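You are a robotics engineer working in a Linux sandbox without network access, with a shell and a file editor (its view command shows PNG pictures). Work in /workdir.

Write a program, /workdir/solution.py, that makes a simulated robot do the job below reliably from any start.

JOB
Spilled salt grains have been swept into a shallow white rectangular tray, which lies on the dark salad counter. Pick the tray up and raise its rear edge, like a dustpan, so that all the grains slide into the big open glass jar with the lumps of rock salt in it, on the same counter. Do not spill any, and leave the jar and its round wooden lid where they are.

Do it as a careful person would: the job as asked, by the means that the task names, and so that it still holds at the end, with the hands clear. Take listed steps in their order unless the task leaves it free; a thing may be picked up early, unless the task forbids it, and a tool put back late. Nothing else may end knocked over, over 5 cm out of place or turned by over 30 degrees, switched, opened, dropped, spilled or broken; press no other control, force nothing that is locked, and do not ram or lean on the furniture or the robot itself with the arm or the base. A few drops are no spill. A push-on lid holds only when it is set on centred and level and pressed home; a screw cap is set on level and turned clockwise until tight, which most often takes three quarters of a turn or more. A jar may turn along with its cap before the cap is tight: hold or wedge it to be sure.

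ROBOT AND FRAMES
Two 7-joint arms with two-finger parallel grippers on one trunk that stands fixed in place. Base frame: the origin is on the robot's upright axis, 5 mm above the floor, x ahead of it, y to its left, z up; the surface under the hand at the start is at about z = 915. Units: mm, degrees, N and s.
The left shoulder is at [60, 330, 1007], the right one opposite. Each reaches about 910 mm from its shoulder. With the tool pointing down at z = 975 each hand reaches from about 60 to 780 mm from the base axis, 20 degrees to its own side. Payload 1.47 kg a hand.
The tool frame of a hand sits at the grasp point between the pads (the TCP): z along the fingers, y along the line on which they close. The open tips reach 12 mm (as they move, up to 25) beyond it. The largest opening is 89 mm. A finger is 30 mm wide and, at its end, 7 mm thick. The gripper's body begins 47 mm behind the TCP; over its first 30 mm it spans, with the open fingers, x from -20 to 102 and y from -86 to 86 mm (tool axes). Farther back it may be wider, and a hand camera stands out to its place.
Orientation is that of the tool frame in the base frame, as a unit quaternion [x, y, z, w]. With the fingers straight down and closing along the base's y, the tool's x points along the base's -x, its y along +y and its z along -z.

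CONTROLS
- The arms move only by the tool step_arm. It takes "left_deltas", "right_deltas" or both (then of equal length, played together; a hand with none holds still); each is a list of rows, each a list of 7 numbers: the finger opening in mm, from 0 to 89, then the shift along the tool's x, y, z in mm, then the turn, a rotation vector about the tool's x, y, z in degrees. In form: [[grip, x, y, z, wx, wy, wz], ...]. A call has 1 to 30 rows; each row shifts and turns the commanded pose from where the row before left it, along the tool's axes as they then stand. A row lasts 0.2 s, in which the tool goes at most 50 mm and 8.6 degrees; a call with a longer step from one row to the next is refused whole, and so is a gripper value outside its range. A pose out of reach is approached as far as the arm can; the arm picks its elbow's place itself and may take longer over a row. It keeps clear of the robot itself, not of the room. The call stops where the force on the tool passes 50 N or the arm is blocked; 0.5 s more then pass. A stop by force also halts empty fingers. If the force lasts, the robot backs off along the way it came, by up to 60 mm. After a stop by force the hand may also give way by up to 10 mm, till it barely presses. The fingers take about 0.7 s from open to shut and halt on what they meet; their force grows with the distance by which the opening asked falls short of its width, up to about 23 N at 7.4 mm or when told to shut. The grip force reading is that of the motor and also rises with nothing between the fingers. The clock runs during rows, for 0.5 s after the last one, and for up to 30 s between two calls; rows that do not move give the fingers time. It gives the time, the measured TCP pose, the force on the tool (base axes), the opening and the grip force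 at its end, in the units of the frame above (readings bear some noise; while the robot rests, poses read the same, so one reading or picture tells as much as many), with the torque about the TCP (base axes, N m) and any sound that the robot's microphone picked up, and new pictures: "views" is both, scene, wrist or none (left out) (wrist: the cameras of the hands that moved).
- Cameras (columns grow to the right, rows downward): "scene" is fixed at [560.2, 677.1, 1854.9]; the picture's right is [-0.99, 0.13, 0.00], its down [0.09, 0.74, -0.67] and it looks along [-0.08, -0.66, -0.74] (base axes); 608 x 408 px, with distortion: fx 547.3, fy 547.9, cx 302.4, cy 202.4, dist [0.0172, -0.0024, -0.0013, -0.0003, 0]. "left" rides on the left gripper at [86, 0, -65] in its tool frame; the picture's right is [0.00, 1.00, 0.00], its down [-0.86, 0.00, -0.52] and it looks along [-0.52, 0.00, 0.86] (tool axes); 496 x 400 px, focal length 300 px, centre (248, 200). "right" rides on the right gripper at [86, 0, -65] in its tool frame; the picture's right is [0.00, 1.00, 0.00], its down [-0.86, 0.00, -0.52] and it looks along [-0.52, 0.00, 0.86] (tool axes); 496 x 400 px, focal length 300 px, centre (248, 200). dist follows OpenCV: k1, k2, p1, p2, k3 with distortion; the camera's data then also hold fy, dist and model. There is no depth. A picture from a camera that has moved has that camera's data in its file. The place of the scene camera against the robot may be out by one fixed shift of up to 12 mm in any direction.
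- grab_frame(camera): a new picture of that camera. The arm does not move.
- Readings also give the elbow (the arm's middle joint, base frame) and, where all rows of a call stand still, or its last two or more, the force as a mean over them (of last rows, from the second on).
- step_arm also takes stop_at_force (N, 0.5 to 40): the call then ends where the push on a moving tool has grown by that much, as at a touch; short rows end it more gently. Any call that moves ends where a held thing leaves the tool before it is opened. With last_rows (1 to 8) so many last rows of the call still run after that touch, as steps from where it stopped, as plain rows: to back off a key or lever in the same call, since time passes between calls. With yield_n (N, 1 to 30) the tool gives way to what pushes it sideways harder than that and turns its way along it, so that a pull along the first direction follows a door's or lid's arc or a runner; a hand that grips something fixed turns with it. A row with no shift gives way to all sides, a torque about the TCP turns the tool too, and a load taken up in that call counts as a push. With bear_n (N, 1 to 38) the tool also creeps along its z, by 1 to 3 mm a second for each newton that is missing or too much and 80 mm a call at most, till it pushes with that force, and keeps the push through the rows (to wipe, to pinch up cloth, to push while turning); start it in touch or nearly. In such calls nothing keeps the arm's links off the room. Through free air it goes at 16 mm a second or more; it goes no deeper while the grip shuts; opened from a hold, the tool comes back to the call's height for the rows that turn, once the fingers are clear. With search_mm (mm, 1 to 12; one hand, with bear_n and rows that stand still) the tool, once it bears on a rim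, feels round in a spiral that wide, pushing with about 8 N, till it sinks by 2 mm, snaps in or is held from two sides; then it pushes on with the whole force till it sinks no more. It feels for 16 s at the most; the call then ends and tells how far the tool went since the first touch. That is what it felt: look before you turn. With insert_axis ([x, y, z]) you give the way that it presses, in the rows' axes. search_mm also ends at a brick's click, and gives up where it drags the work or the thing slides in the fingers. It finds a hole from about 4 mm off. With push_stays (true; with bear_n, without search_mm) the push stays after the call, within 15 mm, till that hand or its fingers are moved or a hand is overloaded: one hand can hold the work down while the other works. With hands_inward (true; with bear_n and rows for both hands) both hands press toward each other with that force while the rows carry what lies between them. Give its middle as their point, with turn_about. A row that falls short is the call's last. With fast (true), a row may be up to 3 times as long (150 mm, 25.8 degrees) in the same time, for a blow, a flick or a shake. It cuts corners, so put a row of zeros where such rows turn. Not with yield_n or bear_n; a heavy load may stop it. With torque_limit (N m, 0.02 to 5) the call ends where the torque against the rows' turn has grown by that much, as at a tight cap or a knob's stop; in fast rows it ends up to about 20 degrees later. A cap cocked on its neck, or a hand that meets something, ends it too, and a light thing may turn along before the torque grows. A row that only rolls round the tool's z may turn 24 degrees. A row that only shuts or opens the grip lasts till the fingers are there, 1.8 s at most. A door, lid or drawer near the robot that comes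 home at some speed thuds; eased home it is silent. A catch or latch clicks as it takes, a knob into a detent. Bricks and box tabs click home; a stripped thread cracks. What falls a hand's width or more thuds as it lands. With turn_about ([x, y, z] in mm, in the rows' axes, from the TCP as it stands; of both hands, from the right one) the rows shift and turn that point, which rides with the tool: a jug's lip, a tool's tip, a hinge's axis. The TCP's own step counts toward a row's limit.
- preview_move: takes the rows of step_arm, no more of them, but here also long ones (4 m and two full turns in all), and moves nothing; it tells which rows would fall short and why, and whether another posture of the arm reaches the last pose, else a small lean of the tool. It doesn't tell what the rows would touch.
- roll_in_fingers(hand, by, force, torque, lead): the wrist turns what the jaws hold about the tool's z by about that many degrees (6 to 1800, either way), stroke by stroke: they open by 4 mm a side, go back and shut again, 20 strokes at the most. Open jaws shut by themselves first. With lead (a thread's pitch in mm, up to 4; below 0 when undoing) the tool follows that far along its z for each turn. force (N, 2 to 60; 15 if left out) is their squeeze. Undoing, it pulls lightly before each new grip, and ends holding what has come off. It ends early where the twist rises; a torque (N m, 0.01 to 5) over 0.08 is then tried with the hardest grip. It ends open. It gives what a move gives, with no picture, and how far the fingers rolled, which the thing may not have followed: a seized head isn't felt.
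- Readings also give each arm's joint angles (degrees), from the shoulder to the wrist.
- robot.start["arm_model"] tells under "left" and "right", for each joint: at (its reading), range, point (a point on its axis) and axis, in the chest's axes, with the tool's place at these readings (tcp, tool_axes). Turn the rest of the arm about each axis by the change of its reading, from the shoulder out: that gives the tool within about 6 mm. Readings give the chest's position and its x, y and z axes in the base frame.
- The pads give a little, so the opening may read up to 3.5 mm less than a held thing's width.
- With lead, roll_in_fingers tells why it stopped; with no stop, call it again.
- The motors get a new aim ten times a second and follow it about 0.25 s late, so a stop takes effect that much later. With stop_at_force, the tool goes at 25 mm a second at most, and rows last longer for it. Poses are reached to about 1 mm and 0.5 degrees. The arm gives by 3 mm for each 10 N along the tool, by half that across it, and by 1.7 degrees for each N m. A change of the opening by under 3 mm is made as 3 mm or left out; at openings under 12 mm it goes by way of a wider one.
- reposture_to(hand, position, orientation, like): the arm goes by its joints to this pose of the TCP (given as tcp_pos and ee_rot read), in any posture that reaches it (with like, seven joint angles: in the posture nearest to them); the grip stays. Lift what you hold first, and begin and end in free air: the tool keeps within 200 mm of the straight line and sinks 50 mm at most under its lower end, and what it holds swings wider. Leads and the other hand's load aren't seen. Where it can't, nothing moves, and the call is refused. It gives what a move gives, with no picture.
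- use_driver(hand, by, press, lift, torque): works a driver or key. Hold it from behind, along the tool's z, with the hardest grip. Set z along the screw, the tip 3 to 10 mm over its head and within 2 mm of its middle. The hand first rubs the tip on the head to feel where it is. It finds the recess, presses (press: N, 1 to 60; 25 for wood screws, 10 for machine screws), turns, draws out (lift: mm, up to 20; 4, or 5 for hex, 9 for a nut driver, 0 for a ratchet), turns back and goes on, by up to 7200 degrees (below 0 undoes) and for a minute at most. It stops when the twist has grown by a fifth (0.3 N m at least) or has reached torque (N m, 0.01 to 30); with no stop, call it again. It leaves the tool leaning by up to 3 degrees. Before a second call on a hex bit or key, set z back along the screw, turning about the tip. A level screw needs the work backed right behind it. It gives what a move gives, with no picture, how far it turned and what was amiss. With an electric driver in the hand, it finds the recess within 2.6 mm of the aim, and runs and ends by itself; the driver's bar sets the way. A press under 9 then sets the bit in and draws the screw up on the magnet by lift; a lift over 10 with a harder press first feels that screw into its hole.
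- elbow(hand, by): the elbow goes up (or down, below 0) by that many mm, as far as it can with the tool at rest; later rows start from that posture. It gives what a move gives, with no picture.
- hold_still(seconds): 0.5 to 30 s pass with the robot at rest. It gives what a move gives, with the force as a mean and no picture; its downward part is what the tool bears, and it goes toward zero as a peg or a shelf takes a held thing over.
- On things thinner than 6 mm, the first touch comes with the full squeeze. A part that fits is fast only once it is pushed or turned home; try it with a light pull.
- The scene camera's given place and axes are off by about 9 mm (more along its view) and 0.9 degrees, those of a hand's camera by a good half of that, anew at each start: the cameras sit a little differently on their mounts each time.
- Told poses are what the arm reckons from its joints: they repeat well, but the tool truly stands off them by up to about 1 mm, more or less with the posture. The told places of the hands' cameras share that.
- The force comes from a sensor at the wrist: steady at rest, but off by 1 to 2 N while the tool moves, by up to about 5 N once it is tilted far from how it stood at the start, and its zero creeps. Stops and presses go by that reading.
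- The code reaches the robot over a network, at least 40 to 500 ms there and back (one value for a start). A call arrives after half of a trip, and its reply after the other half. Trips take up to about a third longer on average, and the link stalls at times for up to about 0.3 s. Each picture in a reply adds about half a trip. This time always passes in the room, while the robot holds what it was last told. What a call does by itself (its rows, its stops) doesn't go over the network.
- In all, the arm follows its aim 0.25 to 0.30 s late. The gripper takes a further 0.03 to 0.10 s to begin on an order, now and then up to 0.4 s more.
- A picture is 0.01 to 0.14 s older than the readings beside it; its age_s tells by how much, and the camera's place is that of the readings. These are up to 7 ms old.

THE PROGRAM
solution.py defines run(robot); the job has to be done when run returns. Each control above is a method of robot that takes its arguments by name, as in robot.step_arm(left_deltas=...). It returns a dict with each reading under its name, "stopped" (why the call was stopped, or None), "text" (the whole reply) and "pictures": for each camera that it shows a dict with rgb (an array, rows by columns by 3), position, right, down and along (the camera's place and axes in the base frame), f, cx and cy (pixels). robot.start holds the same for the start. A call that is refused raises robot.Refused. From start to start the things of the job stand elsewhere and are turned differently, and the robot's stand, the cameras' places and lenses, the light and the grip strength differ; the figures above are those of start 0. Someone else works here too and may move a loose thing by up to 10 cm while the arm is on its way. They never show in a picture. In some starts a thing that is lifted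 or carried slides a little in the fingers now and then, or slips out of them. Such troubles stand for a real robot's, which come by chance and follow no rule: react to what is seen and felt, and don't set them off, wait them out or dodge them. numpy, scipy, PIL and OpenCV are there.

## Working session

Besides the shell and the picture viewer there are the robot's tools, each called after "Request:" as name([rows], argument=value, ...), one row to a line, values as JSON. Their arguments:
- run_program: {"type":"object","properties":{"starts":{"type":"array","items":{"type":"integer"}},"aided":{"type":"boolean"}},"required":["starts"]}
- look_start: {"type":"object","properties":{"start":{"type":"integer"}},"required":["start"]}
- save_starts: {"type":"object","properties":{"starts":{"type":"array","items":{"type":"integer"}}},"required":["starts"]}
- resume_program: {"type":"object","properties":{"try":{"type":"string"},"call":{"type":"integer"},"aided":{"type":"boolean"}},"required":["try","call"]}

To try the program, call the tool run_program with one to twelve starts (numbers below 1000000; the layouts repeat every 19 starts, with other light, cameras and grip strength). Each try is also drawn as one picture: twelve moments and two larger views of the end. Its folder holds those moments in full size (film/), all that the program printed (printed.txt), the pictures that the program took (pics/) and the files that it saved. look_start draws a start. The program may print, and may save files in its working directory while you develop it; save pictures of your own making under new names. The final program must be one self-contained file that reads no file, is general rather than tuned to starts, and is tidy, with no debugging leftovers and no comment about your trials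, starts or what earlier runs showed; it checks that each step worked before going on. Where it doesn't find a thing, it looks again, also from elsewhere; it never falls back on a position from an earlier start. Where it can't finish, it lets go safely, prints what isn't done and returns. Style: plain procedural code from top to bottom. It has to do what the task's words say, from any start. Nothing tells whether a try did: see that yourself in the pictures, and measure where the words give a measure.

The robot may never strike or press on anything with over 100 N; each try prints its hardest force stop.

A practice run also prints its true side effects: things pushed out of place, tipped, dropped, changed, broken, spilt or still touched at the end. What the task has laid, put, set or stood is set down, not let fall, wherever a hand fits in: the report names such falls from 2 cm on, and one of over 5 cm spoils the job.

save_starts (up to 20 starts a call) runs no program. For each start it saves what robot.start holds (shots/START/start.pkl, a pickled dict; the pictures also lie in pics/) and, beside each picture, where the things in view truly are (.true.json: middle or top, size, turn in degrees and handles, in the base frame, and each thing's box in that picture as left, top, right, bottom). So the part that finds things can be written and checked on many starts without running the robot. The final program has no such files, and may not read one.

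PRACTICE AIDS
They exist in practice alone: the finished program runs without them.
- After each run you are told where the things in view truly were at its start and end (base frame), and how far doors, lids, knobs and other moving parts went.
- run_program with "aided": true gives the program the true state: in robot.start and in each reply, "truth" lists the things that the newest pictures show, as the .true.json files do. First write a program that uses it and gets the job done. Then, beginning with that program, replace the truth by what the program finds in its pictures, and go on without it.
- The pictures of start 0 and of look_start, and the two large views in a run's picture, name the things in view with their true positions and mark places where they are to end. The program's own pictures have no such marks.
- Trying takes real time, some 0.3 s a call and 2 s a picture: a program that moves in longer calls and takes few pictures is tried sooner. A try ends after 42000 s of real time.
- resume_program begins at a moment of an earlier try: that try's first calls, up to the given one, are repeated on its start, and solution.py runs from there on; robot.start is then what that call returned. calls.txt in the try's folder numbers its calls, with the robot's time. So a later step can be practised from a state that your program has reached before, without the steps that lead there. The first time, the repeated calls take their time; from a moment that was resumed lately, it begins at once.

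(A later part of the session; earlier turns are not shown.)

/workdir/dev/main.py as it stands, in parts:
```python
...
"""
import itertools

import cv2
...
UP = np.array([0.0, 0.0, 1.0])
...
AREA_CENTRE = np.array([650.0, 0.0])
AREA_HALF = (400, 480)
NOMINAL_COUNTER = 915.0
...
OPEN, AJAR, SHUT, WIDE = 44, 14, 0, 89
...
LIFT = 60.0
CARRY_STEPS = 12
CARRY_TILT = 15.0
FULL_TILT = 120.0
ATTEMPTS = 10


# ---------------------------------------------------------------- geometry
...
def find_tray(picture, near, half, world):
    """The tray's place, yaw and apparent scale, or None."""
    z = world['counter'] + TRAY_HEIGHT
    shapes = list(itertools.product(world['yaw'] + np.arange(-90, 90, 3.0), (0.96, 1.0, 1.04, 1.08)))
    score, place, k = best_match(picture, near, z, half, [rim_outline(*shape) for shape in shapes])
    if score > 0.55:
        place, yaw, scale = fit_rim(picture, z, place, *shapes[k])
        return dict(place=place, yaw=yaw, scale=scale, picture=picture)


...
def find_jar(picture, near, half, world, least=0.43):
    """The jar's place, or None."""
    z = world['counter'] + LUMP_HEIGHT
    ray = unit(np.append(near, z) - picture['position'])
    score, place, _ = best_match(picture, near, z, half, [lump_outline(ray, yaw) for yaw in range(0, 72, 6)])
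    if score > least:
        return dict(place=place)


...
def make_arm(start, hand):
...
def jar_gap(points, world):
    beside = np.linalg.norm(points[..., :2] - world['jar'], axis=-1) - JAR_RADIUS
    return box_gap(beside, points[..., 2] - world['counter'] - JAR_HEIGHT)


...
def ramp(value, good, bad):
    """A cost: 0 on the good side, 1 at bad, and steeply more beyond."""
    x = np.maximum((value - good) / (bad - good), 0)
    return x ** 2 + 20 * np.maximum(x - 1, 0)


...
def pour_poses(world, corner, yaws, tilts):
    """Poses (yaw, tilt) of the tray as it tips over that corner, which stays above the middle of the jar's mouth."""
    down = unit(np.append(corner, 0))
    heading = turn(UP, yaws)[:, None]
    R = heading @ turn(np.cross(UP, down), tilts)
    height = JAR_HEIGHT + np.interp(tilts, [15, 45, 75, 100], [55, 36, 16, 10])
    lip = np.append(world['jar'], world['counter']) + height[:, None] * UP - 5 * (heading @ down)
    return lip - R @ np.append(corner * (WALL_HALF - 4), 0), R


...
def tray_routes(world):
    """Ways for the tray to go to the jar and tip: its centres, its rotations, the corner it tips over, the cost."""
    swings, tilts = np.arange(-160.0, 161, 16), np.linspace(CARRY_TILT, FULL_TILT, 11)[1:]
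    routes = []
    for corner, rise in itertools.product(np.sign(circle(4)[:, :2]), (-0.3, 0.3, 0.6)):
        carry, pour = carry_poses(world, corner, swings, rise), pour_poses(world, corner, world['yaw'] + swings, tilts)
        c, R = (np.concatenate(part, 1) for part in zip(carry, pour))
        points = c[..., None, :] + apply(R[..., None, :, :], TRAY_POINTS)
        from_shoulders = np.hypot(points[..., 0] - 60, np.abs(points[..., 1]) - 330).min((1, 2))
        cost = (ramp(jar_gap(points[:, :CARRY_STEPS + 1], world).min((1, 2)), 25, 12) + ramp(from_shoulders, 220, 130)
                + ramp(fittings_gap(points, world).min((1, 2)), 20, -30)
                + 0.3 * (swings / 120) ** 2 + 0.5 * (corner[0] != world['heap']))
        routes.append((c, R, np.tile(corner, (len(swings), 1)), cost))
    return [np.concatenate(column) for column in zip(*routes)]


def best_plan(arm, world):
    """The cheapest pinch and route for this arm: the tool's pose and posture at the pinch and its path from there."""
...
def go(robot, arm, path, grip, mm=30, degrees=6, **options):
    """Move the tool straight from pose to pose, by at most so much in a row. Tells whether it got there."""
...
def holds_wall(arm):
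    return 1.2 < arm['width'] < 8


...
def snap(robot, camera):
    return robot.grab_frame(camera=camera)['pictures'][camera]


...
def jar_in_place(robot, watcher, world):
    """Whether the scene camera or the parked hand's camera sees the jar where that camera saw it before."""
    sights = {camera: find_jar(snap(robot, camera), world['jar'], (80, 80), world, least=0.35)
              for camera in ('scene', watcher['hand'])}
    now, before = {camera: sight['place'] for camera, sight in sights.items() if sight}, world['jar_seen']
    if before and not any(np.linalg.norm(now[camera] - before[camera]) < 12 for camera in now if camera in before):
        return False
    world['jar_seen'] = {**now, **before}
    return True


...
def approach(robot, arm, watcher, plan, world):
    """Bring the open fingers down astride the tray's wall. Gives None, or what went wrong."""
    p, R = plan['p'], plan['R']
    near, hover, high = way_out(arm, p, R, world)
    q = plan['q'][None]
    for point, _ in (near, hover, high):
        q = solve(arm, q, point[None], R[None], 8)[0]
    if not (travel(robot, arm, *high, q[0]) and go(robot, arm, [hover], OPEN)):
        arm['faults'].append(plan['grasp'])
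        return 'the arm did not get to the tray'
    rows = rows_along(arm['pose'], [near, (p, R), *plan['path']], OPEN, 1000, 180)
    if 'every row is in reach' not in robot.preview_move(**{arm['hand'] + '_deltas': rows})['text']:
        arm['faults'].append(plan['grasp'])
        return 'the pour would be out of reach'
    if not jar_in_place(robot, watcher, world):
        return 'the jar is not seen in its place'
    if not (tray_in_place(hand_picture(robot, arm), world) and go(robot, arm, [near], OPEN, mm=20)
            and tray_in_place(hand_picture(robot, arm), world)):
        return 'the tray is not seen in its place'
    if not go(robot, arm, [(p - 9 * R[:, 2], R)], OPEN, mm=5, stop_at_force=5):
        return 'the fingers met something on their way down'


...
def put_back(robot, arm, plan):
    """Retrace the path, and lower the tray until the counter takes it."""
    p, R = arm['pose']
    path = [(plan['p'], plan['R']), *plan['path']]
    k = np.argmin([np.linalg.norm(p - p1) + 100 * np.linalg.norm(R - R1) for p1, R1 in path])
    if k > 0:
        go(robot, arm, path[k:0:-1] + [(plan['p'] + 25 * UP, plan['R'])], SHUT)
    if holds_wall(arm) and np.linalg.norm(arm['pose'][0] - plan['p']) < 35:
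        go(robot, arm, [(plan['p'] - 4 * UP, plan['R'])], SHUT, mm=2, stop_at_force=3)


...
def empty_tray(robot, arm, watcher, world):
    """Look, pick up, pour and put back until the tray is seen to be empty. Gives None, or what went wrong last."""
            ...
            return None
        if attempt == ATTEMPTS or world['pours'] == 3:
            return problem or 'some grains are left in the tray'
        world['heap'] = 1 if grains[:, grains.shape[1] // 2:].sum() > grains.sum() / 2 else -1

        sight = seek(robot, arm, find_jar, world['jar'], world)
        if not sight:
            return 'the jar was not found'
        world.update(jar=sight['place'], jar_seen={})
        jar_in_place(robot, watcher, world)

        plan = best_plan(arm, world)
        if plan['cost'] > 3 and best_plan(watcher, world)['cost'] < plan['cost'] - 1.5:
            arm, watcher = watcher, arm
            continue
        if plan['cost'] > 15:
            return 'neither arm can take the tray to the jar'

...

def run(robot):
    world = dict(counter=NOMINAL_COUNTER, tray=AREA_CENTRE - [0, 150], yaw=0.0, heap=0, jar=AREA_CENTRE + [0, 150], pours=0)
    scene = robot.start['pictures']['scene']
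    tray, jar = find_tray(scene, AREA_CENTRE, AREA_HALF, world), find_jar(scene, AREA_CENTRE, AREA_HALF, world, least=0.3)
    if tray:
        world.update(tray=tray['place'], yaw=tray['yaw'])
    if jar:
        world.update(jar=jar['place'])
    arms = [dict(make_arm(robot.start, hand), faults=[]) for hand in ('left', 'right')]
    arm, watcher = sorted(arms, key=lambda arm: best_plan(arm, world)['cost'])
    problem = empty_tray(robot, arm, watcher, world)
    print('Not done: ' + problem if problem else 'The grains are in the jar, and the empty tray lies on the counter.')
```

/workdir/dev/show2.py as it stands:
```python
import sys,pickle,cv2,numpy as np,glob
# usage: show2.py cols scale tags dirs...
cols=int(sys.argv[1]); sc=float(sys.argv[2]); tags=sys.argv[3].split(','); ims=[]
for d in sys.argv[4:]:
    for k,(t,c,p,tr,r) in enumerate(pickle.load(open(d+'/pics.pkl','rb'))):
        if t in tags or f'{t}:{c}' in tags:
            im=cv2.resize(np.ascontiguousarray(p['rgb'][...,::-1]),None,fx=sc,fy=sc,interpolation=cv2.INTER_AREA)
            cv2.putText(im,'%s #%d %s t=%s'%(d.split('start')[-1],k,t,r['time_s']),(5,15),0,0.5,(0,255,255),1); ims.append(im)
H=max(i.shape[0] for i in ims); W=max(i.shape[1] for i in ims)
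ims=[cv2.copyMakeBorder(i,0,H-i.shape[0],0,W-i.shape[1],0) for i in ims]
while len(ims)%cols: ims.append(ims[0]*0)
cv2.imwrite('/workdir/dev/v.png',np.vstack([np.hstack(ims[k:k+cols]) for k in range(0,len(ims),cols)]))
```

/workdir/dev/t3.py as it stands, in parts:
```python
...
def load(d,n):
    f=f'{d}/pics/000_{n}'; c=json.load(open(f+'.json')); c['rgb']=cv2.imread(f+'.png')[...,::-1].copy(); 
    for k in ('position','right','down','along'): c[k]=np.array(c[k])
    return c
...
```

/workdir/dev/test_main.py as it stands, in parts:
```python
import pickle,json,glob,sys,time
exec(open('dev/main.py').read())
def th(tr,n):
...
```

View /workdir/dev/v.png

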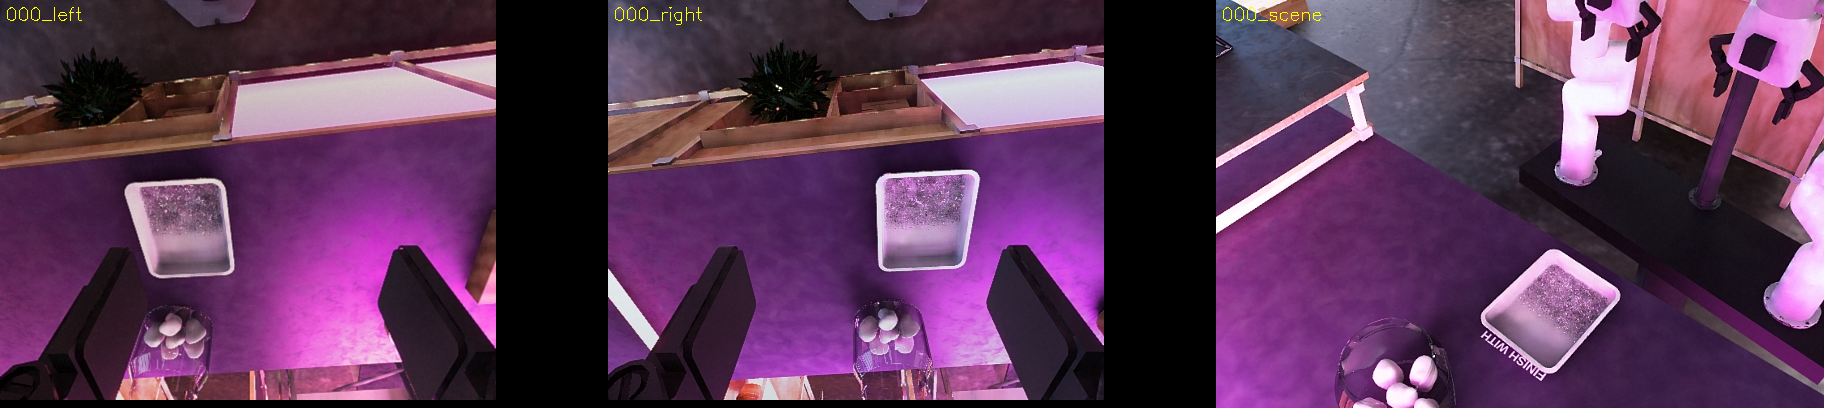

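```bash
cd /workdir && python3 - <<'E'
s=open('dev/main.py').read()
def rep(a,b):
    global s
    assert s.count(a)==1,(a,s.count(a)); s=s.replace(a,b)
rep("return dict(place=place, yaw=yaw, scale=scale, picture=picture)","return dict(score=score, place=place, yaw=yaw, scale=scale, picture=picture)")
rep("return dict(place=place)\n","return dict(score=score, place=place)\n")
rep("[55, 36, 16, 10]","[95, 55, 22, 12]")
rep("FULL_TILT = 120.0\n","FULL_TILT = 120.0\nSAG = 45.0\n")
rep("""        cost = (ramp(jar_gap(points[:, :CARRY_STEPS + 1], world).min((1, 2)), 25, 12) + ramp(from_shoulders, 220, 130)
""","""        cost = (ramp(jar_gap(points[:, :CARRY_STEPS + 1] - SAG * UP, world).min((1, 2)), 22, 10)
                + ramp(from_shoulders, 220, 130)
""")
rep("""    sights = {camera: find_jar(snap(robot, camera), world['jar'], (80, 80), world, least=0.35)
""","""    if not world['watch']:
        return True
    sights = {camera: find_jar(snap(robot, camera), world['jar'], (110, 110), world, least=0.25)
""")
s=s.replace("return 'the jar is not seen in its place'","return JAR_LOST")
rep("ATTEMPTS = 10\n","ATTEMPTS = 10\nJAR_LOST = 'the jar is not seen in its place'\n")
rep("""        world.update(jar=sight['place'], jar_seen={})
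""","""        if problem == JAR_LOST and np.linalg.norm(sight['place'] - world['jar']) < 10:
            world['watch'] = False  # the jar has not moved: it is only hidden from the watching cameras
        world.update(jar=sight['place'], jar_seen={})
""")
rep("""        go(robot, arm, path[k:0:-1] + [(plan['p'] + 25 * UP, plan['R'])], SHUT)
    if holds_wall(arm) and np.linalg.norm(arm['pose'][0] - plan['p']) < 35:
        go(robot, arm, [(plan['p'] - 4 * UP, plan['R'])], SHUT, mm=2, stop_at_force=3)
""","""        go(robot, arm, path[k:0:-1], SHUT)
    if holds_wall(arm) and np.linalg.norm(arm['pose'][0] - plan['p']) < LIFT + 10:
        go(robot, arm, [(plan['p'] - 3 * UP, plan['R'])], SHUT, mm=3, stop_at_force=5)
""")
i=s.index("def run(robot)")
s=s[:i]+'''def run(robot):
    world = dict(counter=NOMINAL_COUNTER, tray=AREA_CENTRE - [0, 150], yaw=0.0, heap=0, jar=AREA_CENTRE + [0, 150],
                 pours=0, watch=True)
    for thing, find in (('tray', find_tray), ('jar', functools.partial(find_jar, least=0.25))):
        sights = [find(picture, AREA_CENTRE, AREA_HALF, world) for picture in robot.start['pictures'].values()]
        if any(sights):
            sight = max(filter(None, sights), key=lambda sight: sight['score'])
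            world.update({thing: sight['place'], 'yaw': sight.get('yaw', world['yaw'])})
    arms = [dict(make_arm(robot.start, hand), faults=[]) for hand in ('left', 'right')]
    arm, watcher = sorted(arms, key=lambda arm: best_plan(arm, world)['cost'])
    problem = empty_tray(robot, arm, watcher, world)
    print('Not done: ' + problem if problem else 'The grains are in the jar, and the empty tray lies on the counter.')
'''
rep("import itertools\n","import functools\nimport itertools\n")
open('dev/main.py','w').write(s)
E
cat > dev/t4.py <<'E'
import pickle,json,glob,sys,time
exec(open('dev/main.py').read())
def th(tr,n):
    t=[t for t in tr if n in t['name']]; return t[0] if t else None
for s in range(19):
    st=pickle.load(open(f'shots/{s}/start.pkl','rb'))
    tr=json.load(open(f'shots/{s}/pics/000_scene.true.json'))
    tr=tr if isinstance(tr,list) else tr['things']
    T,J=th(tr,'tray'),th(tr,'big salt jar')
    world=dict(counter=915.,yaw=0.); o=[];o2=[]
    for n,p in st['pictures'].items():
        a=find_tray(p,AREA_CENTRE,AREA_HALF,world); b=find_jar(p,AREA_CENTRE,AREA_HALF,world,0.2)
        o.append('%s %s'%(n[0],a and '%.2f %3.0f'%(a['score'],np.linalg.norm(a['place']-T['centre'][:2]))))
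        o2.append('%s %s'%(n[0],b and '%.2f %3.0f'%(b['score'],np.linalg.norm(b['place']-J['centre'][:2]))))
    print(s,*o,'|',*o2)
E
python3 dev/t4.py; python3 dev/test_main.py | cut -d'|' -f2 | head -19
```

```text
0 s 0.86  20 r 0.82   2 l 0.81  11 | s 0.64  13 r 0.72   8 l 0.73   7
1 s 0.89  14 r 0.70  24 l 0.74  25 | s 0.57  15 r 0.65  13 l 0.73  10
2 s 0.90  31 r 0.56  12 l 0.84  10 | s 0.56  15 r 0.73   9 l 0.65   3
3 s 0.90  13 r 0.83   3 l 0.82  25 | s 0.53  21 r 0.65   5 l 0.65  16
4 s 0.89  27 r 0.56  10 l 0.88  12 | s 0.44  53 r 0.71   8 l 0.71  16
5 s 0.80  34 r None l 0.84   6 | s 0.53  26 r 0.26 467 l 0.63   7
6 s 0.90  30 r None l 0.88  15 | s 0.50  30 r 0.31 594 l 0.64   6
7 s 0.90  11 r 0.60  27 l 0.88   7 | s 0.65   8 r 0.62   9 l 0.57  12
8 s 0.88  33 r 0.87   6 l 0.86   1 | s 0.79  22 r 0.30  43 l 0.37  20
9 s 0.87  10 r 0.84   9 l None | s 0.67   9 r 0.52  47 l 0.24 358
10 s 0.89  16 r 0.83   6 l 0.89  12 | s 0.75  20 r 0.28  33 l 0.40  25
11 s 0.74  18 r None l 0.83  14 | s 0.52  20 r 0.60  14 l 0.52   9
12 s 0.85  15 r 0.81  11 l 0.65  11 | s 0.65  26 r 0.60  14 l 0.64  15
13 s 0.87  64 r 0.72  32 l 0.78  14 | s 0.57  69 r 0.63   8 l 0.62  11
14 s 0.86   3 r 0.77   5 l None | s 0.63   5 r 0.45  10 l 0.56   5
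15 s 0.85  17 r 0.83   9 l 0.88  14 | s 0.74  12 r 0.40  46 l 0.42  46
16 s 0.87  18 r 0.61  10 l 0.78  13 | s 0.73  18 r 0.33  32 l 0.33 114
17 s 0.87  24 r 0.87   7 l None | s 0.58  27 r 0.42  15 l 0.24 775
18 s 0.82  34 r 0.87   8 l 0.88   3 | s 0.73  29 r 0.37  18 l 0.52  16
 l 0.6 ('-y', 0, 0, 1) v5/5 r 1.2 ('+x', 0, 0, -1) v5/5 t 0.6 1.4
 l 3.8 ('+y', -0.5, -40, 1) v5/5 r 3.0 ('-x', 0, -40, 1) v5/5 t 0.6 1.0
 l 0.7 ('-y', 0, -15, 1) v5/5 r 26.2 ('-x', 0.5, 40, -1) v5/5 t 0.6 1.3
 l 2.5 ('-y', 0.5, 15, -1) v5/5 r 1.7 ('+y', -0.5, -28, 1) v5/5 t 0.6 1.1
 l 0.7 ('+x', 0.5, 15, -1) v5/5 r 3.3 ('+x', 0, 40, -1) v5/5 t 0.6 1.3
 l 1.5 ('+x', 0, 15, 1) v5/5 r inf  v5/5 t 0.6 1.2
 l 0.6 ('+y', 0, 0, -1) v5/5 r 2.4 ('-y', 0, -40, 1) v5/5 t 0.6 1.4
 l 0.7 ('+y', 0, 15, -1) v5/5 r 1.6 ('-x', 0, -15, 1) v5/5 t 0.6 1.4
 l 1.4 ('+x', 0.5, 28, -1) v5/5 r 2.8 ('+x', -0.5, -40, 1) v5/5 t 0.6 1.6
 l inf  v5/5 r 2.7 ('+y', -0.5, -40, 1) v5/5 t 0.5 1.4
 l 5.6 ('+x', 0.5, 40, -1) v5/5 r 2.4 ('+x', 0.5, 40, -1) v5/5 t 0.6 1.3
 l 1.1 ('-x', 0, 15, -1) v5/5 r inf  v5/5 t 0.5 1.0
 l 1.0 ('-y', 0, 15, -1) v5/5 r 1.0 ('-y', 0, 15, -1) v5/5 t 0.6 1.4
 l 1.1 ('+x', 0, 28, -1) v5/5 r 7.4 ('+y', 0.5, 28, -1) v5/5 t 0.6 1.1
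 l inf  v5/5 r 1.0 ('-y', -0.5, -15, 1) v5/5 t 0.6 1.2
 l 84.8 ('+x', 0.5, 40, -1) v5/5 r 3.0 ('-x', -0.5, -40, 1) v5/5 t 0.6 1.4
 l inf  v5/5 r 2.1 ('+x', -0.5, -40, 1) v5/5 t 0.6 1.5
 l inf  v5/5 r 3.3 ('-x', -0.5, -40, 1) v5/5 t 0.5 1.3
 l 1.5 ('-x', 0, 28, -1) v5/5 r 1.6 ('+x', -0.5, -28, 1) v5/5 t 0.6 1.5
```

```bash
cd /workdir && cat dev/main.py dev/wrap.py > solution.py && python3 -c "import solution"
```

```text
(no output)
```

Request:
run_program(starts=[24,38,40,41,42,44,45,46,48,49,51,55], aided=true)

```text
start 24: the program ran to its end; ended at 107 s after 56 calls; force stops 0; side effects: none; picture: runs/010_start24/film.png
truly, at the start (base frame, mm): shallow salad tray middle [761.0, 356.0, 934.0], turned 174.0 degrees; big salt jar middle [413.0, 114.0, 1008.0], turned -18.0 degrees; wooden jar lid middle [546.0, -333.0, 941.0], turned 96.0 degrees; rock salt lump middle [383.0, 157.0, 953.0], turned 82.0 degrees; rock salt lump middle [363.0, 98.0, 953.0], turned 132.0 degrees; rock salt lump middle [413.0, 113.0, 953.0], turned -128.0 degrees; rock salt lump middle [445.0, 156.0, 953.0], turned 32.0 degrees
truly, at the end (base frame, mm): shallow salad tray middle [750.0, 342.0, 934.0], turned 178.0 degrees; big salt jar middle [413.0, 114.0, 1008.0], turned -18.0 degrees; rock salt lump middle [445.0, 156.0, 953.0], turned 32.0 degrees; rock salt lump middle [464.0, 97.0, 953.0], turned -18.0 degrees
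plan left 1.6 ('-x', 0, 15, 1)
plan right inf 
seek find_tray left [-0.6  0.6] yaw 0.3 scale 1.031 t 11.6
mount [ 0.2 -0.1  4.4  0.1  0.   0. ] n 5 miss 0.8 z err 0.8
seek find_tray left [-0.3  0.7] yaw 0.3 scale 1.002 t 35.3
grains 1486
seek find_jar left [-0.5 -1.5]  t 38.1
plan left 1.5 ('-x', 0, 15, 1)
  shut w 2.6 20.2
pinch [-0.4  0.4 -0.9] [0.6, -0.4, -0.5] t 52.9
  slide t 68.9 [0. 0. 3.] tilt 47 47 h 386 w 3.3
  slide t 82.2 [-2. -0.  2.] tilt 101 104 h 395 w 2.6
  STOP 99.3 stopped in row 19 (left hand): the held thing left the tool; the commanded pose is now the
  slide t 99.3 [28. 24. 51.] tilt 0 0 h 94 w 0.0
down [ 0.7 -1.1 61.3] t 99.3
seek find_tray left [-0.5  0.8] yaw -0.4 scale 1.001 t 107.4
grains 0
The grains are in the jar, and the empty tray lies on the counter.

start 38: the program ran to its end; ended at 139 s after 58 calls; force stops 0; side effects: none; picture: runs/010_start38/film.png
truly, at the start (base frame, mm): shallow salad tray middle [765.0, 84.0, 929.0], turned -127.0 degrees; big salt jar middle [428.0, 94.0, 1002.0], turned 174.0 degrees; rock salt lump middle [375.0, 100.0, 948.0], turned 174.0 degrees; rock salt lump middle [418.0, 146.0, 948.0], turned 14.0 degrees; rock salt lump middle [406.0, 46.0, 948.0], turned -136.0 degrees; rock salt lump middle [428.0, 95.0, 948.0], turned 64.0 degrees; rock salt lump middle [474.0, 120.0, 948.0], turned -36.0 degrees; rock salt lump middle [467.0, 59.0, 948.0], turned -86.0 degrees
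truly, at the end (base frame, mm): shallow salad tray middle [767.0, 80.0, 929.0], turned -128.0 degrees; big salt jar middle [428.0, 94.0, 1002.0], turned 174.0 degrees; rock salt lump middle [474.0, 120.0, 948.0], turned -36.0 degrees; rock salt lump middle [467.0, 59.0, 948.0], turned -86.0 degrees; rock salt lump middle [428.0, 95.0, 948.0], turned 64.0 degrees; rock salt lump middle [418.0, 146.0, 948.0], turned 14.0 degrees; rock salt lump middle [406.0, 46.0, 948.0], turned -136.0 degrees; rock salt lump middle [375.0, 100.0, 948.0], turned 174.0 degrees
plan left 1.1 ('+y', 0, 0, -1)
plan right 1.3 ('-x', 0, 0, -1)
seek find_tray left [-4.5  2.2] yaw -0.8 scale 1.024 t 11.2
mount [ 0.8 -2.4  8.4  0.5  0.1 -0. ] n 5 miss 3.3 z err -0.7
seek find_tray left [-0.  -1.4] yaw -0.7 scale 1.001 t 38.6
grains 1682
seek find_jar left [-0.5 -1.5]  t 42.3
plan left 0.6 ('+y', 0, 0, -1)
  shut w 2.9 17.5
pinch [-0.3 -0.1  0.1] [-0.2, -0.1, 0.4] t 64.5
down [ 0.1 -0.9 -0.2] t 123.9
seek find_tray left [ 0.6 -1.3] yaw -0.5 scale 1.001 t 137.8
grains 4
The grains are in the jar, and the empty tray lies on the counter.

start 40: the program ran to its end; ended at 117 s after 62 calls; force stops 0; side effects: none; picture: runs/010_start40/film.png
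truly, at the start (base frame, mm): shallow salad tray middle [777.0, 149.0, 932.0], turned -56.0 degrees; big salt jar middle [393.0, -132.0, 1006.0], turned 41.0 degrees; rock salt lump middle [340.0, -136.0, 951.0], turned 141.0 degrees; rock salt lump middle [372.0, -83.0, 951.0], turned 91.0 degrees; rock salt lump middle [393.0, -133.0, 951.0], turned -69.0 degrees; rock salt lump middle [380.0, -183.0, 951.0], turned -169.0 degrees; rock salt lump middle [433.0, -97.0, 951.0], turned 41.0 degrees; rock salt lump middle [437.0, -159.0, 951.0], turned -119.0 degrees
truly, at the end (base frame, mm): shallow salad tray middle [780.0, 150.0, 932.0], turned -57.0 degrees; big salt jar middle [393.0, -132.0, 1006.0], turned 41.0 degrees; wooden jar lid middle [446.0, -399.0, 939.0], turned 86.0 degrees
plan left 1.1 ('-y', 0, -15, 1)
plan right 6.8 ('+x', -0.5, -40, 1)
seek find_tray left [ 1.9 10.8] yaw -0.4 scale 1.010 t 10.6
mount [ 6.3 -0.1  1.1  0.4  0.5 -0.1] n 5 miss 1.8 z err 0.6
seek find_tray left [0.4 1.2] yaw -0.3 scale 0.996 t 33.1
grains 2315
seek find_jar left [-0.5  2. ]  t 36.4
plan left 0.7 ('-y', 0, -15, 1)
  shut w 2.7 25.5
pinch [ 0.1 -0.4 -1.6] [0.8, 0.1, -1.2] t 54.6
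  slide t 61.2 [-3. -0.  9.] tilt 4 3 h 244 w 2.7
  slide t 66.5 [-4.  0. 13.] tilt 18 15 h 324 w 3.2
  slide t 78.7 [-5. -1. 11.] tilt 77 76 h 380 w 2.7
  slide t 102.2 [-3.  0. 13.] tilt 3 1 h 94 w 3.2
down [ 0.1 -1.1 11.6] t 106.9
seek find_tray left [0.1 0.9] yaw -0.4 scale 0.997 t 116.9
grains 5
The grains are in the jar, and the empty tray lies on the counter.

start 41: the program ran to its end; ended at 107 s after 60 calls; force stops 0; side effects: none; picture: runs/010_start41/film.png
truly, at the start (base frame, mm): shallow salad tray middle [781.0, 37.0, 933.0], turned -172.0 degrees; big salt jar middle [524.0, 82.0, 1006.0], turned 101.0 degrees; rock salt lump middle [472.0, 89.0, 952.0], turned 151.0 degrees
truly, at the end (base frame, mm): shallow salad tray middle [778.0, 40.0, 933.0], turned -171.0 degrees; big salt jar middle [524.0, 82.0, 1006.0], turned 101.0 degrees; rock salt lump middle [562.0, 46.0, 952.0], turned -109.0 degrees; rock salt lump middle [570.0, 106.0, 952.0], turned -59.0 degrees; rock salt lump middle [525.0, 82.0, 952.0], turned -9.0 degrees; rock salt lump middle [501.0, 35.0, 952.0], turned -159.0 degrees; rock salt lump middle [515.0, 134.0, 952.0], turned 101.0 degrees; rock salt lump middle [472.0, 89.0, 952.0], turned 151.0 degrees; wooden jar lid middle [509.0, -248.0, 940.0], turned 86.0 degrees
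plan left 3.9 ('+y', 0.5, 15, -1)
plan right 2.0 ('-y', -0.5, -28, 1)
seek find_tray right [1.5 3.4] yaw -0.2 scale 1.001 t 10.9
mount [ 1.8  2.3 -1.8 -0.   0.1  0. ] n 5 miss 0.6 z err -0.7
seek find_tray right [-0.2  0.3] yaw -0.2 scale 0.995 t 30.6
grains 1867
seek find_jar right [-1.5  0.5]  t 32.6
plan right 1.7 ('-y', -0.5, -28, 1)
  shut w 2.7 24.7
pinch [ 0.2  1.  -0.7] [0.6, 1.0, -1.3] t 47.5
  slide t 88.4 [-6. -0.  7.] tilt 6 1 h 289 w 2.7
  slide t 96.1 [-2. -0.  2.] tilt 1 1 h 34 w 2.7
down [-0.7  1.7  2. ] t 96.1
seek find_tray right [0.2 0.7] yaw -0.3 scale 0.996 t 106.8
grains 0
The grains are in the jar, and the empty tray lies on the counter.

start 42: the program ran to its end; ended at 114 s after 58 calls; force stops 0; side effects: none; picture: runs/010_start42/film.png
truly, at the start (base frame, mm): shallow salad tray middle [694.0, 247.0, 936.0], turned 137.0 degrees; big salt jar middle [540.0, -8.0, 1009.0], turned 6.0 degrees; rock salt lump middle [501.0, -42.0, 955.0], turned 156.0 degrees; rock salt lump middle [494.0, 19.0, 955.0], turned 106.0 degrees
truly, at the end (base frame, mm): shallow salad tray middle [695.0, 248.0, 936.0], turned 138.0 degrees; big salt jar middle [540.0, -8.0, 1009.0], turned 6.0 degrees; rock salt lump middle [551.0, 44.0, 955.0], turned 56.0 degrees; rock salt lump middle [593.0, -2.0, 955.0], turned 6.0 degrees; rock salt lump middle [494.0, 19.0, 955.0], turned 106.0 degrees; rock salt lump middle [540.0, -9.0, 955.0], turned -104.0 degrees; rock salt lump middle [560.0, -56.0, 955.0], turned -154.0 degrees; wooden jar lid middle [358.0, -432.0, 943.0], turned 92.0 degrees; rock salt lump middle [501.0, -42.0, 955.0], turned 156.0 degrees
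plan left 0.9 ('-y', 0, -15, 1)
plan right 3.4 ('-x', 0, 40, -1)
seek find_tray left [ 1.7 -0. ] yaw 0.5 scale 1.038 t 10.6
mount [ 0.6  1.9  6.1  0.  -0.  -0. ] n 5 miss 0.6 z err -0.8
seek find_tray left [-0.3  0.2] yaw 0.5 scale 1.001 t 36.0
grains 2010
seek find_jar left [-2.5  0.5]  t 38.5
plan left 0.7 ('-x', 0.5, 15, -1)
  shut w 2.9 25.2
pinch [ 0.8 -0.5 -1.6] [-0.1, 0.4, 0.5] t 55.4
down [0.  1.2 1.8] t 102.4
seek find_tray left [-0.8  0.2] yaw -0.1 scale 1.002 t 113.9
grains 7
The grains are in the jar, and the empty tray lies on the counter.

start 44: the program ran to its end; ended at 126 s after 59 calls; force stops 0; side effects: none; picture: runs/010_start44/film.png
truly, at the start (base frame, mm): shallow salad tray middle [670.0, 228.0, 927.0], turned 46.0 degrees; big salt jar middle [390.0, 162.0, 1001.0], turned 0.0 degrees; wooden jar lid middle [330.0, -426.0, 934.0], turned 91.0 degrees; rock salt lump middle [346.0, 190.0, 946.0], turned 99.0 degrees; rock salt lump middle [350.0, 127.0, 946.0], turned 150.0 degrees; rock salt lump middle [389.0, 163.0, 946.0], turned -111.0 degrees; rock salt lump middle [405.0, 214.0, 946.0], turned 50.0 degrees; rock salt lump middle [403.0, 114.0, 946.0], turned -160.0 degrees; rock salt lump middle [442.0, 163.0, 946.0], turned 0.0 degrees
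truly, at the end (base frame, mm): shallow salad tray middle [672.0, 225.0, 927.0], turned 46.0 degrees; big salt jar middle [390.0, 162.0, 1001.0], turned 0.0 degrees; rock salt lump middle [442.0, 163.0, 946.0], turned 0.0 degrees; rock salt lump middle [405.0, 214.0, 946.0], turned 50.0 degrees; rock salt lump middle [389.0, 163.0, 946.0], turned -111.0 degrees; rock salt lump middle [403.0, 114.0, 946.0], turned -160.0 degrees; rock salt lump middle [346.0, 190.0, 946.0], turned 99.0 degrees; rock salt lump middle [350.0, 127.0, 946.0], turned 150.0 degrees; wooden jar lid middle [330.0, -426.0, 934.0], turned 91.0 degrees
plan left 1.1 ('+y', 0, 0, -1)
plan right 2.9 ('-y', 0, -40, 1)
seek find_tray left [-0.1 -2.6] yaw 0.5 scale 1.010 t 8.7
mount [-1.3  0.9  4.4  0.1 -0.1 -0. ] n 5 miss 0.9 z err 0.7
seek find_tray left [ 0.4 -0.5] yaw 0.5 scale 1.001 t 35.2
grains 2493
seek find_jar left [-2.5  0.5]  t 38.5
plan left 0.6 ('+y', 0, 0, -1)
  shut w 2.8 22.5
pinch [0.5 0.  0.5] [-0.1, -0.1, 0.1] t 59.7
  slide t 95.3 [-1.  0. -3.] tilt 119 119 h 353 w 2.8
down [ 0.2 -0.6 -0.7] t 112.9
seek find_tray left [ 1.2 -0.5] yaw 0.8 scale 1.002 t 125.0
grains 8
The grains are in the jar, and the empty tray lies on the counter.

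start 45: the program ran to its end; ended at 118 s after 60 calls; force stops 0; side effects: none; picture: runs/010_start45/film.png
truly, at the start (base frame, mm): shallow salad tray middle [736.0, 161.0, 925.0], turned 43.0 degrees; big salt jar middle [439.0, -124.0, 999.0], turned -63.0 degrees; rock salt lump middle [393.0, -100.0, 944.0], turned 87.0 degrees; rock salt lump middle [402.0, -161.0, 944.0], turned 137.0 degrees; rock salt lump middle [438.0, -125.0, 944.0], turned -173.0 degrees; rock salt lump middle [448.0, -72.0, 944.0], turned 37.0 degrees; rock salt lump middle [463.0, -172.0, 944.0], turned -63.0 degrees; rock salt lump middle [492.0, -116.0, 944.0], turned -13.0 degrees
truly, at the end (base frame, mm): shallow salad tray middle [738.0, 160.0, 925.0], turned 43.0 degrees; big salt jar middle [439.0, -124.0, 999.0], turned -63.0 degrees; wooden jar lid middle [364.0, -422.0, 932.0], turned 87.0 degrees; rock salt lump middle [448.0, -72.0, 944.0], turned 37.0 degrees; rock salt lump middle [492.0, -116.0, 944.0], turned -13.0 degrees
plan left 1.0 ('+y', 0, -15, 1)
plan right 1.3 ('-x', 0, -15, 1)
seek find_tray left [ 1.4 -1. ] yaw 0.3 scale 0.988 t 11.0
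mount [ 0.5  2.1  1.1 -0.1 -0.   0. ] n 5 miss 0.6 z err -0.2
seek find_tray left [-0.4 -0.3] yaw 0.3 scale 0.997 t 36.1
grains 2845
seek find_jar left [-1.5  1.5]  t 39.4
plan left 0.7 ('+y', 0, 15, -1)
  shut w 2.8 22.1
pinch [-0.2 -0.1  0.2] [0.0, -0.1, 0.0] t 57.1
  slide t 85.5 [ 2. -2. -1.] tilt 104 104 h 367 w 2.8
  slide t 98.7 [ 1.  1. -0.] tilt 2 2 h 242 w 2.8
down [ 0.4  0.1 -0.3] t 106.7
seek find_tray left [-1.6  0.5] yaw 0.2 scale 0.997 t 118.2
grains 0
The grains are in the jar, and the empty tray lies on the counter.

start 46: the program ran to its end; ended at 109 s after 59 calls; force stops 0; side effects: none; picture: runs/010_start46/film.png
truly, at the start (base frame, mm): shallow salad tray middle [433.0, -122.0, 925.0], turned 11.0 degrees; big salt jar middle [820.0, 99.0, 999.0], turned -129.0 degrees
truly, at the end (base frame, mm): shallow salad tray middle [435.0, -121.0, 925.0], turned 11.0 degrees; big salt jar middle [820.0, 99.0, 999.0], turned -129.0 degrees; menu stand middle [412.0, -801.0, 1187.0], turned -89.0 degrees
plan left 1.9 ('+x', 0.5, 28, -1)
plan right 3.1 ('-x', -0.5, -40, 1)
seek find_tray left [-0.3 -0.8] yaw 0.1 scale 0.997 t 11.2
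mount [-2.   0.6  3.   0.1  0.   0.1] n 5 miss 0.8 z err 0.0
seek find_tray left [ 1.7 -0.2] yaw 0.1 scale 0.999 t 31.3
grains 2777
seek find_jar left [2.5 1. ]  t 33.5
plan left 1.4 ('+x', 0.5, 28, -1)
  shut w 2.8 25.1
pinch [-1.3 -0.4  0. ] [1.4, 0.2, 0.1] t 47.6
  slide t 76.6 [-1.  1. -3.] tilt 103 104 h 352 w 2.8
down [ 0.8  1.6 -0.7] t 98.8
seek find_tray left [ 1.1 -0.4] yaw -0.2 scale 1.000 t 108.9
grains 0
The grains are in the jar, and the empty tray lies on the counter.

start 48: the program ran to its end; ended at 116 s after 60 calls; force stops 0; side effects: none; picture: runs/010_start48/film.png
truly, at the start (base frame, mm): shallow salad tray middle [549.0, -32.0, 939.0], turned 122.0 degrees; big salt jar middle [869.0, -26.0, 1013.0], turned -14.0 degrees
truly, at the end (base frame, mm): shallow salad tray middle [552.0, -33.0, 939.0], turned 122.0 degrees; big salt jar middle [869.0, -26.0, 1013.0], turned -14.0 degrees; rock salt lump middle [820.0, -45.0, 958.0], turned 136.0 degrees; rock salt lump middle [835.0, 15.0, 958.0], turned 86.0 degrees; rock salt lump middle [868.0, -27.0, 958.0], turned -124.0 degrees; rock salt lump middle [871.0, -78.0, 958.0], turned -174.0 degrees
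plan left 2.9 ('-x', 0.5, 40, -1)
plan right 2.7 ('+x', -0.5, -40, 1)
seek find_tray right [0.7 3.8] yaw -0.2 scale 1.058 t 11.8
mount [ 1.6  1.9  7.6 -0.1  0.2 -0. ] n 5 miss 0.7 z err 0.2
seek find_tray right [-0.3 -0.3] yaw -0.2 scale 1.004 t 36.4
grains 2348
seek find_jar right [1. 1.]  t 38.8
plan right 2.5 ('-x', 0.5, 40, -1)
  shut w 3.0 25.3
pinch [-0.7 -0.3 -0.2] [1.3, -0.1, 0.8] t 54.3
  slide t 82.7 [ 1.  2. -3.] tilt 103 104 h 349 w 3.0
  slide t 95.7 [ 0. -0.  0.] tilt 5 6 h 312 w 3.0
down [ 0.9  0.3 -0.4] t 105.1
seek find_tray right [ 0.4 -0.5] yaw 0.3 scale 1.004 t 115.9
grains 0
The grains are in the jar, and the empty tray lies on the counter.

start 49: the program ran to its end; ended at 115 s after 58 calls; force stops 0; side effects: none; picture: runs/010_start49/film.png
truly, at the start (base frame, mm): shallow salad tray middle [781.0, 185.0, 938.0], turned 7.0 degrees; big salt jar middle [601.0, -69.0, 1012.0], turned -143.0 degrees
truly, at the end (base frame, mm): shallow salad tray middle [781.0, 188.0, 938.0], turned 8.0 degrees; big salt jar middle [601.0, -69.0, 1012.0], turned -143.0 degrees; rock salt lump middle [617.0, -20.0, 957.0], turned 7.0 degrees; rock salt lump middle [653.0, -69.0, 957.0], turned -43.0 degrees; rock salt lump middle [559.0, -38.0, 957.0], turned 57.0 degrees; rock salt lump middle [600.0, -68.0, 957.0], turned 107.0 degrees; rock salt lump middle [617.0, -120.0, 957.0], turned -93.0 degrees; rock salt lump middle [558.0, -101.0, 957.0], turned -143.0 degrees
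plan left 1.1 ('-x', 0, 15, -1)
plan right 274.9 ('-x', 0.5, 15, -1)
seek find_tray left [3.9 0.2] yaw 0.7 scale 1.055 t 10.8
mount [ 1.6  1.7  8.5 -0.2  0.2 -0. ] n 5 miss 0.9 z err -0.7
seek find_tray left [-0.5 -1.2] yaw 0.7 scale 1.005 t 33.6
grains 2584
seek find_jar left [-1. -1.]  t 35.9
plan left 1.1 ('-x', 0, 15, -1)
  shut w 2.9 25.2
pinch [ 0.  -0.3  0.7] [-0.5, -0.6, 0.6] t 52.3
down [ 0.   0.6 -0.7] t 100.7
seek find_tray left [-0.5 -0.7] yaw 1.1 scale 1.004 t 114.9
grains 0
The grains are in the jar, and the empty tray lies on the counter.

start 51: the program ran to its end; ended at 133 s after 88 calls; force stops 0; side effects: none; picture: runs/010_start51/film.png
truly, at the start (base frame, mm): shallow salad tray middle [822.0, 63.0, 943.0], turned 94.0 degrees; big salt jar middle [562.0, -67.0, 1016.0], turned -105.0 degrees
truly, at the end (base frame, mm): shallow salad tray middle [763.0, -12.0, 948.0], turned 90.0 degrees; big salt jar middle [562.0, -67.0, 1016.0], turned -105.0 degrees; rock salt lump middle [603.0, -34.0, 962.0], turned -5.0 degrees; rock salt lump middle [606.0, -96.0, 962.0], turned -55.0 degrees; rock salt lump middle [544.0, -17.0, 962.0], turned 45.0 degrees; rock salt lump middle [561.0, -66.0, 962.0], turned 145.0 degrees; rock salt lump middle [548.0, -118.0, 962.0], turned -105.0 degrees; rock salt lump middle [510.0, -68.0, 962.0], turned 95.0 degrees
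plan left 1.6 ('-y', 0, -28, 1)
plan right inf 
seek find_tray left [8.4 2.2] yaw -0.6 scale 1.058 t 10.9
mount [ 4.3  3.2  2.8 -0.1  0.2  0. ] n 5 miss 0.9 z err 1.1
seek find_tray left [-0.3  0.4] yaw -0.6 scale 1.003 t 33.2
grains 1071
seek find_jar left [-2.  -0.5]  t 35.4
plan left 1.2 ('-x', 0, 28, -1)
  shut w 2.8 24.9
pinch [ 1.  -0.1 -0.1] [0.1, 0.6, -0.4] t 50.0
  STOP 54.8 stopped in row 10 (left hand): the held thing left the tool; the commanded pose is now the
  slide t 54.8 [-121.   22.  170.] tilt 0 0 h 234 w 0.0
Starting over: the tray was not carried to the jar
seek find_tray left [0.  0.1] yaw 0.4 scale 1.004 t 62.0
grains 1060
seek find_jar left [-2.  -0.5]  t 64.0
plan left 1.8 ('-x', 0.5, 28, -1)
  shut w 2.8 25.7
pinch [-0.8  0.2 -0. ] [-0.1, 0.7, -0.2] t 78.8
  slide t 88.9 [-2.  0.  3.] tilt 13 15 h 320 w 2.8
  slide t 107.0 [-2.  0.  0.] tilt 101 103 h 353 w 2.8
  slide t 120.1 [-13.  -0.   7.] tilt 11 1 h 293 w 2.8
  slide t 123.1 [-15.  -1.   8.] tilt 14 1 h 94 w 2.8
down [ 0.5 -0.  28.4] t 126.8
  TRUE MOVE 129.0 step_arm shallow salad tray [754.0, -14.0, 945.0] [759.0, -14.0, 950.0] 91.0 92.0
  TRUE MOVE 130.5 reposture_to shallow salad tray [759.0, -14.0, 950.0] [758.0, -15.0, 945.0] 92.0 92.0
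  TRUE MOVE 131.4 reposture_to shallow salad tray [758.0, -15.0, 945.0] [763.0, -12.0, 949.0] 92.0 91.0
seek find_tray left [ 0.9 -1.2] yaw 0.5 scale 1.007 t 132.9
grains 0
The grains are in the jar, and the empty tray lies on the counter.

start 55: the program ran to its end; ended at 129 s after 60 calls; force stops 0; side effects: none; picture: runs/010_start55/film.png
truly, at the start (base frame, mm): shallow salad tray middle [486.0, -300.0, 941.0], turned 16.0 degrees; big salt jar middle [907.0, -196.0, 1015.0], turned -80.0 degrees
truly, at the end (base frame, mm): shallow salad tray middle [487.0, -300.0, 941.0], turned 16.0 degrees; big salt jar middle [907.0, -196.0, 1015.0], turned -80.0 degrees
plan left inf 
plan right 3.6 ('-x', -0.5, -40, 1)
seek find_tray right [2.5 1.9] yaw 0.5 scale 1.053 t 11.1
mount [ 0.3  2.9  5.2 -0.1  0.   0. ] n 5 miss 0.6 z err 0.2
seek find_tray right [-0.7 -0.1] yaw 0.5 scale 1.002 t 38.1
grains 1386
seek find_jar right [0.5 1. ]  t 41.9
plan right 3.4 ('-x', -0.5, -40, 1)
plan left inf 
  shut w 2.9 22.2
pinch [0.3 0.5 0.3] [1.6, 1.0, 0.3] t 61.1
  slide t 96.0 [ 1. -1. -3.] tilt 119 120 h 330 w 2.9
  slide t 105.8 [1. 0. 1.] tilt 6 6 h 312 w 2.9
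down [ 0.9 -0.1 -0.3] t 115.5
seek find_tray right [-0.7 -0.2] yaw 0.4 scale 1.002 t 128.5
grains 0
The grains are in the jar, and the empty tray lies on the counter.
```

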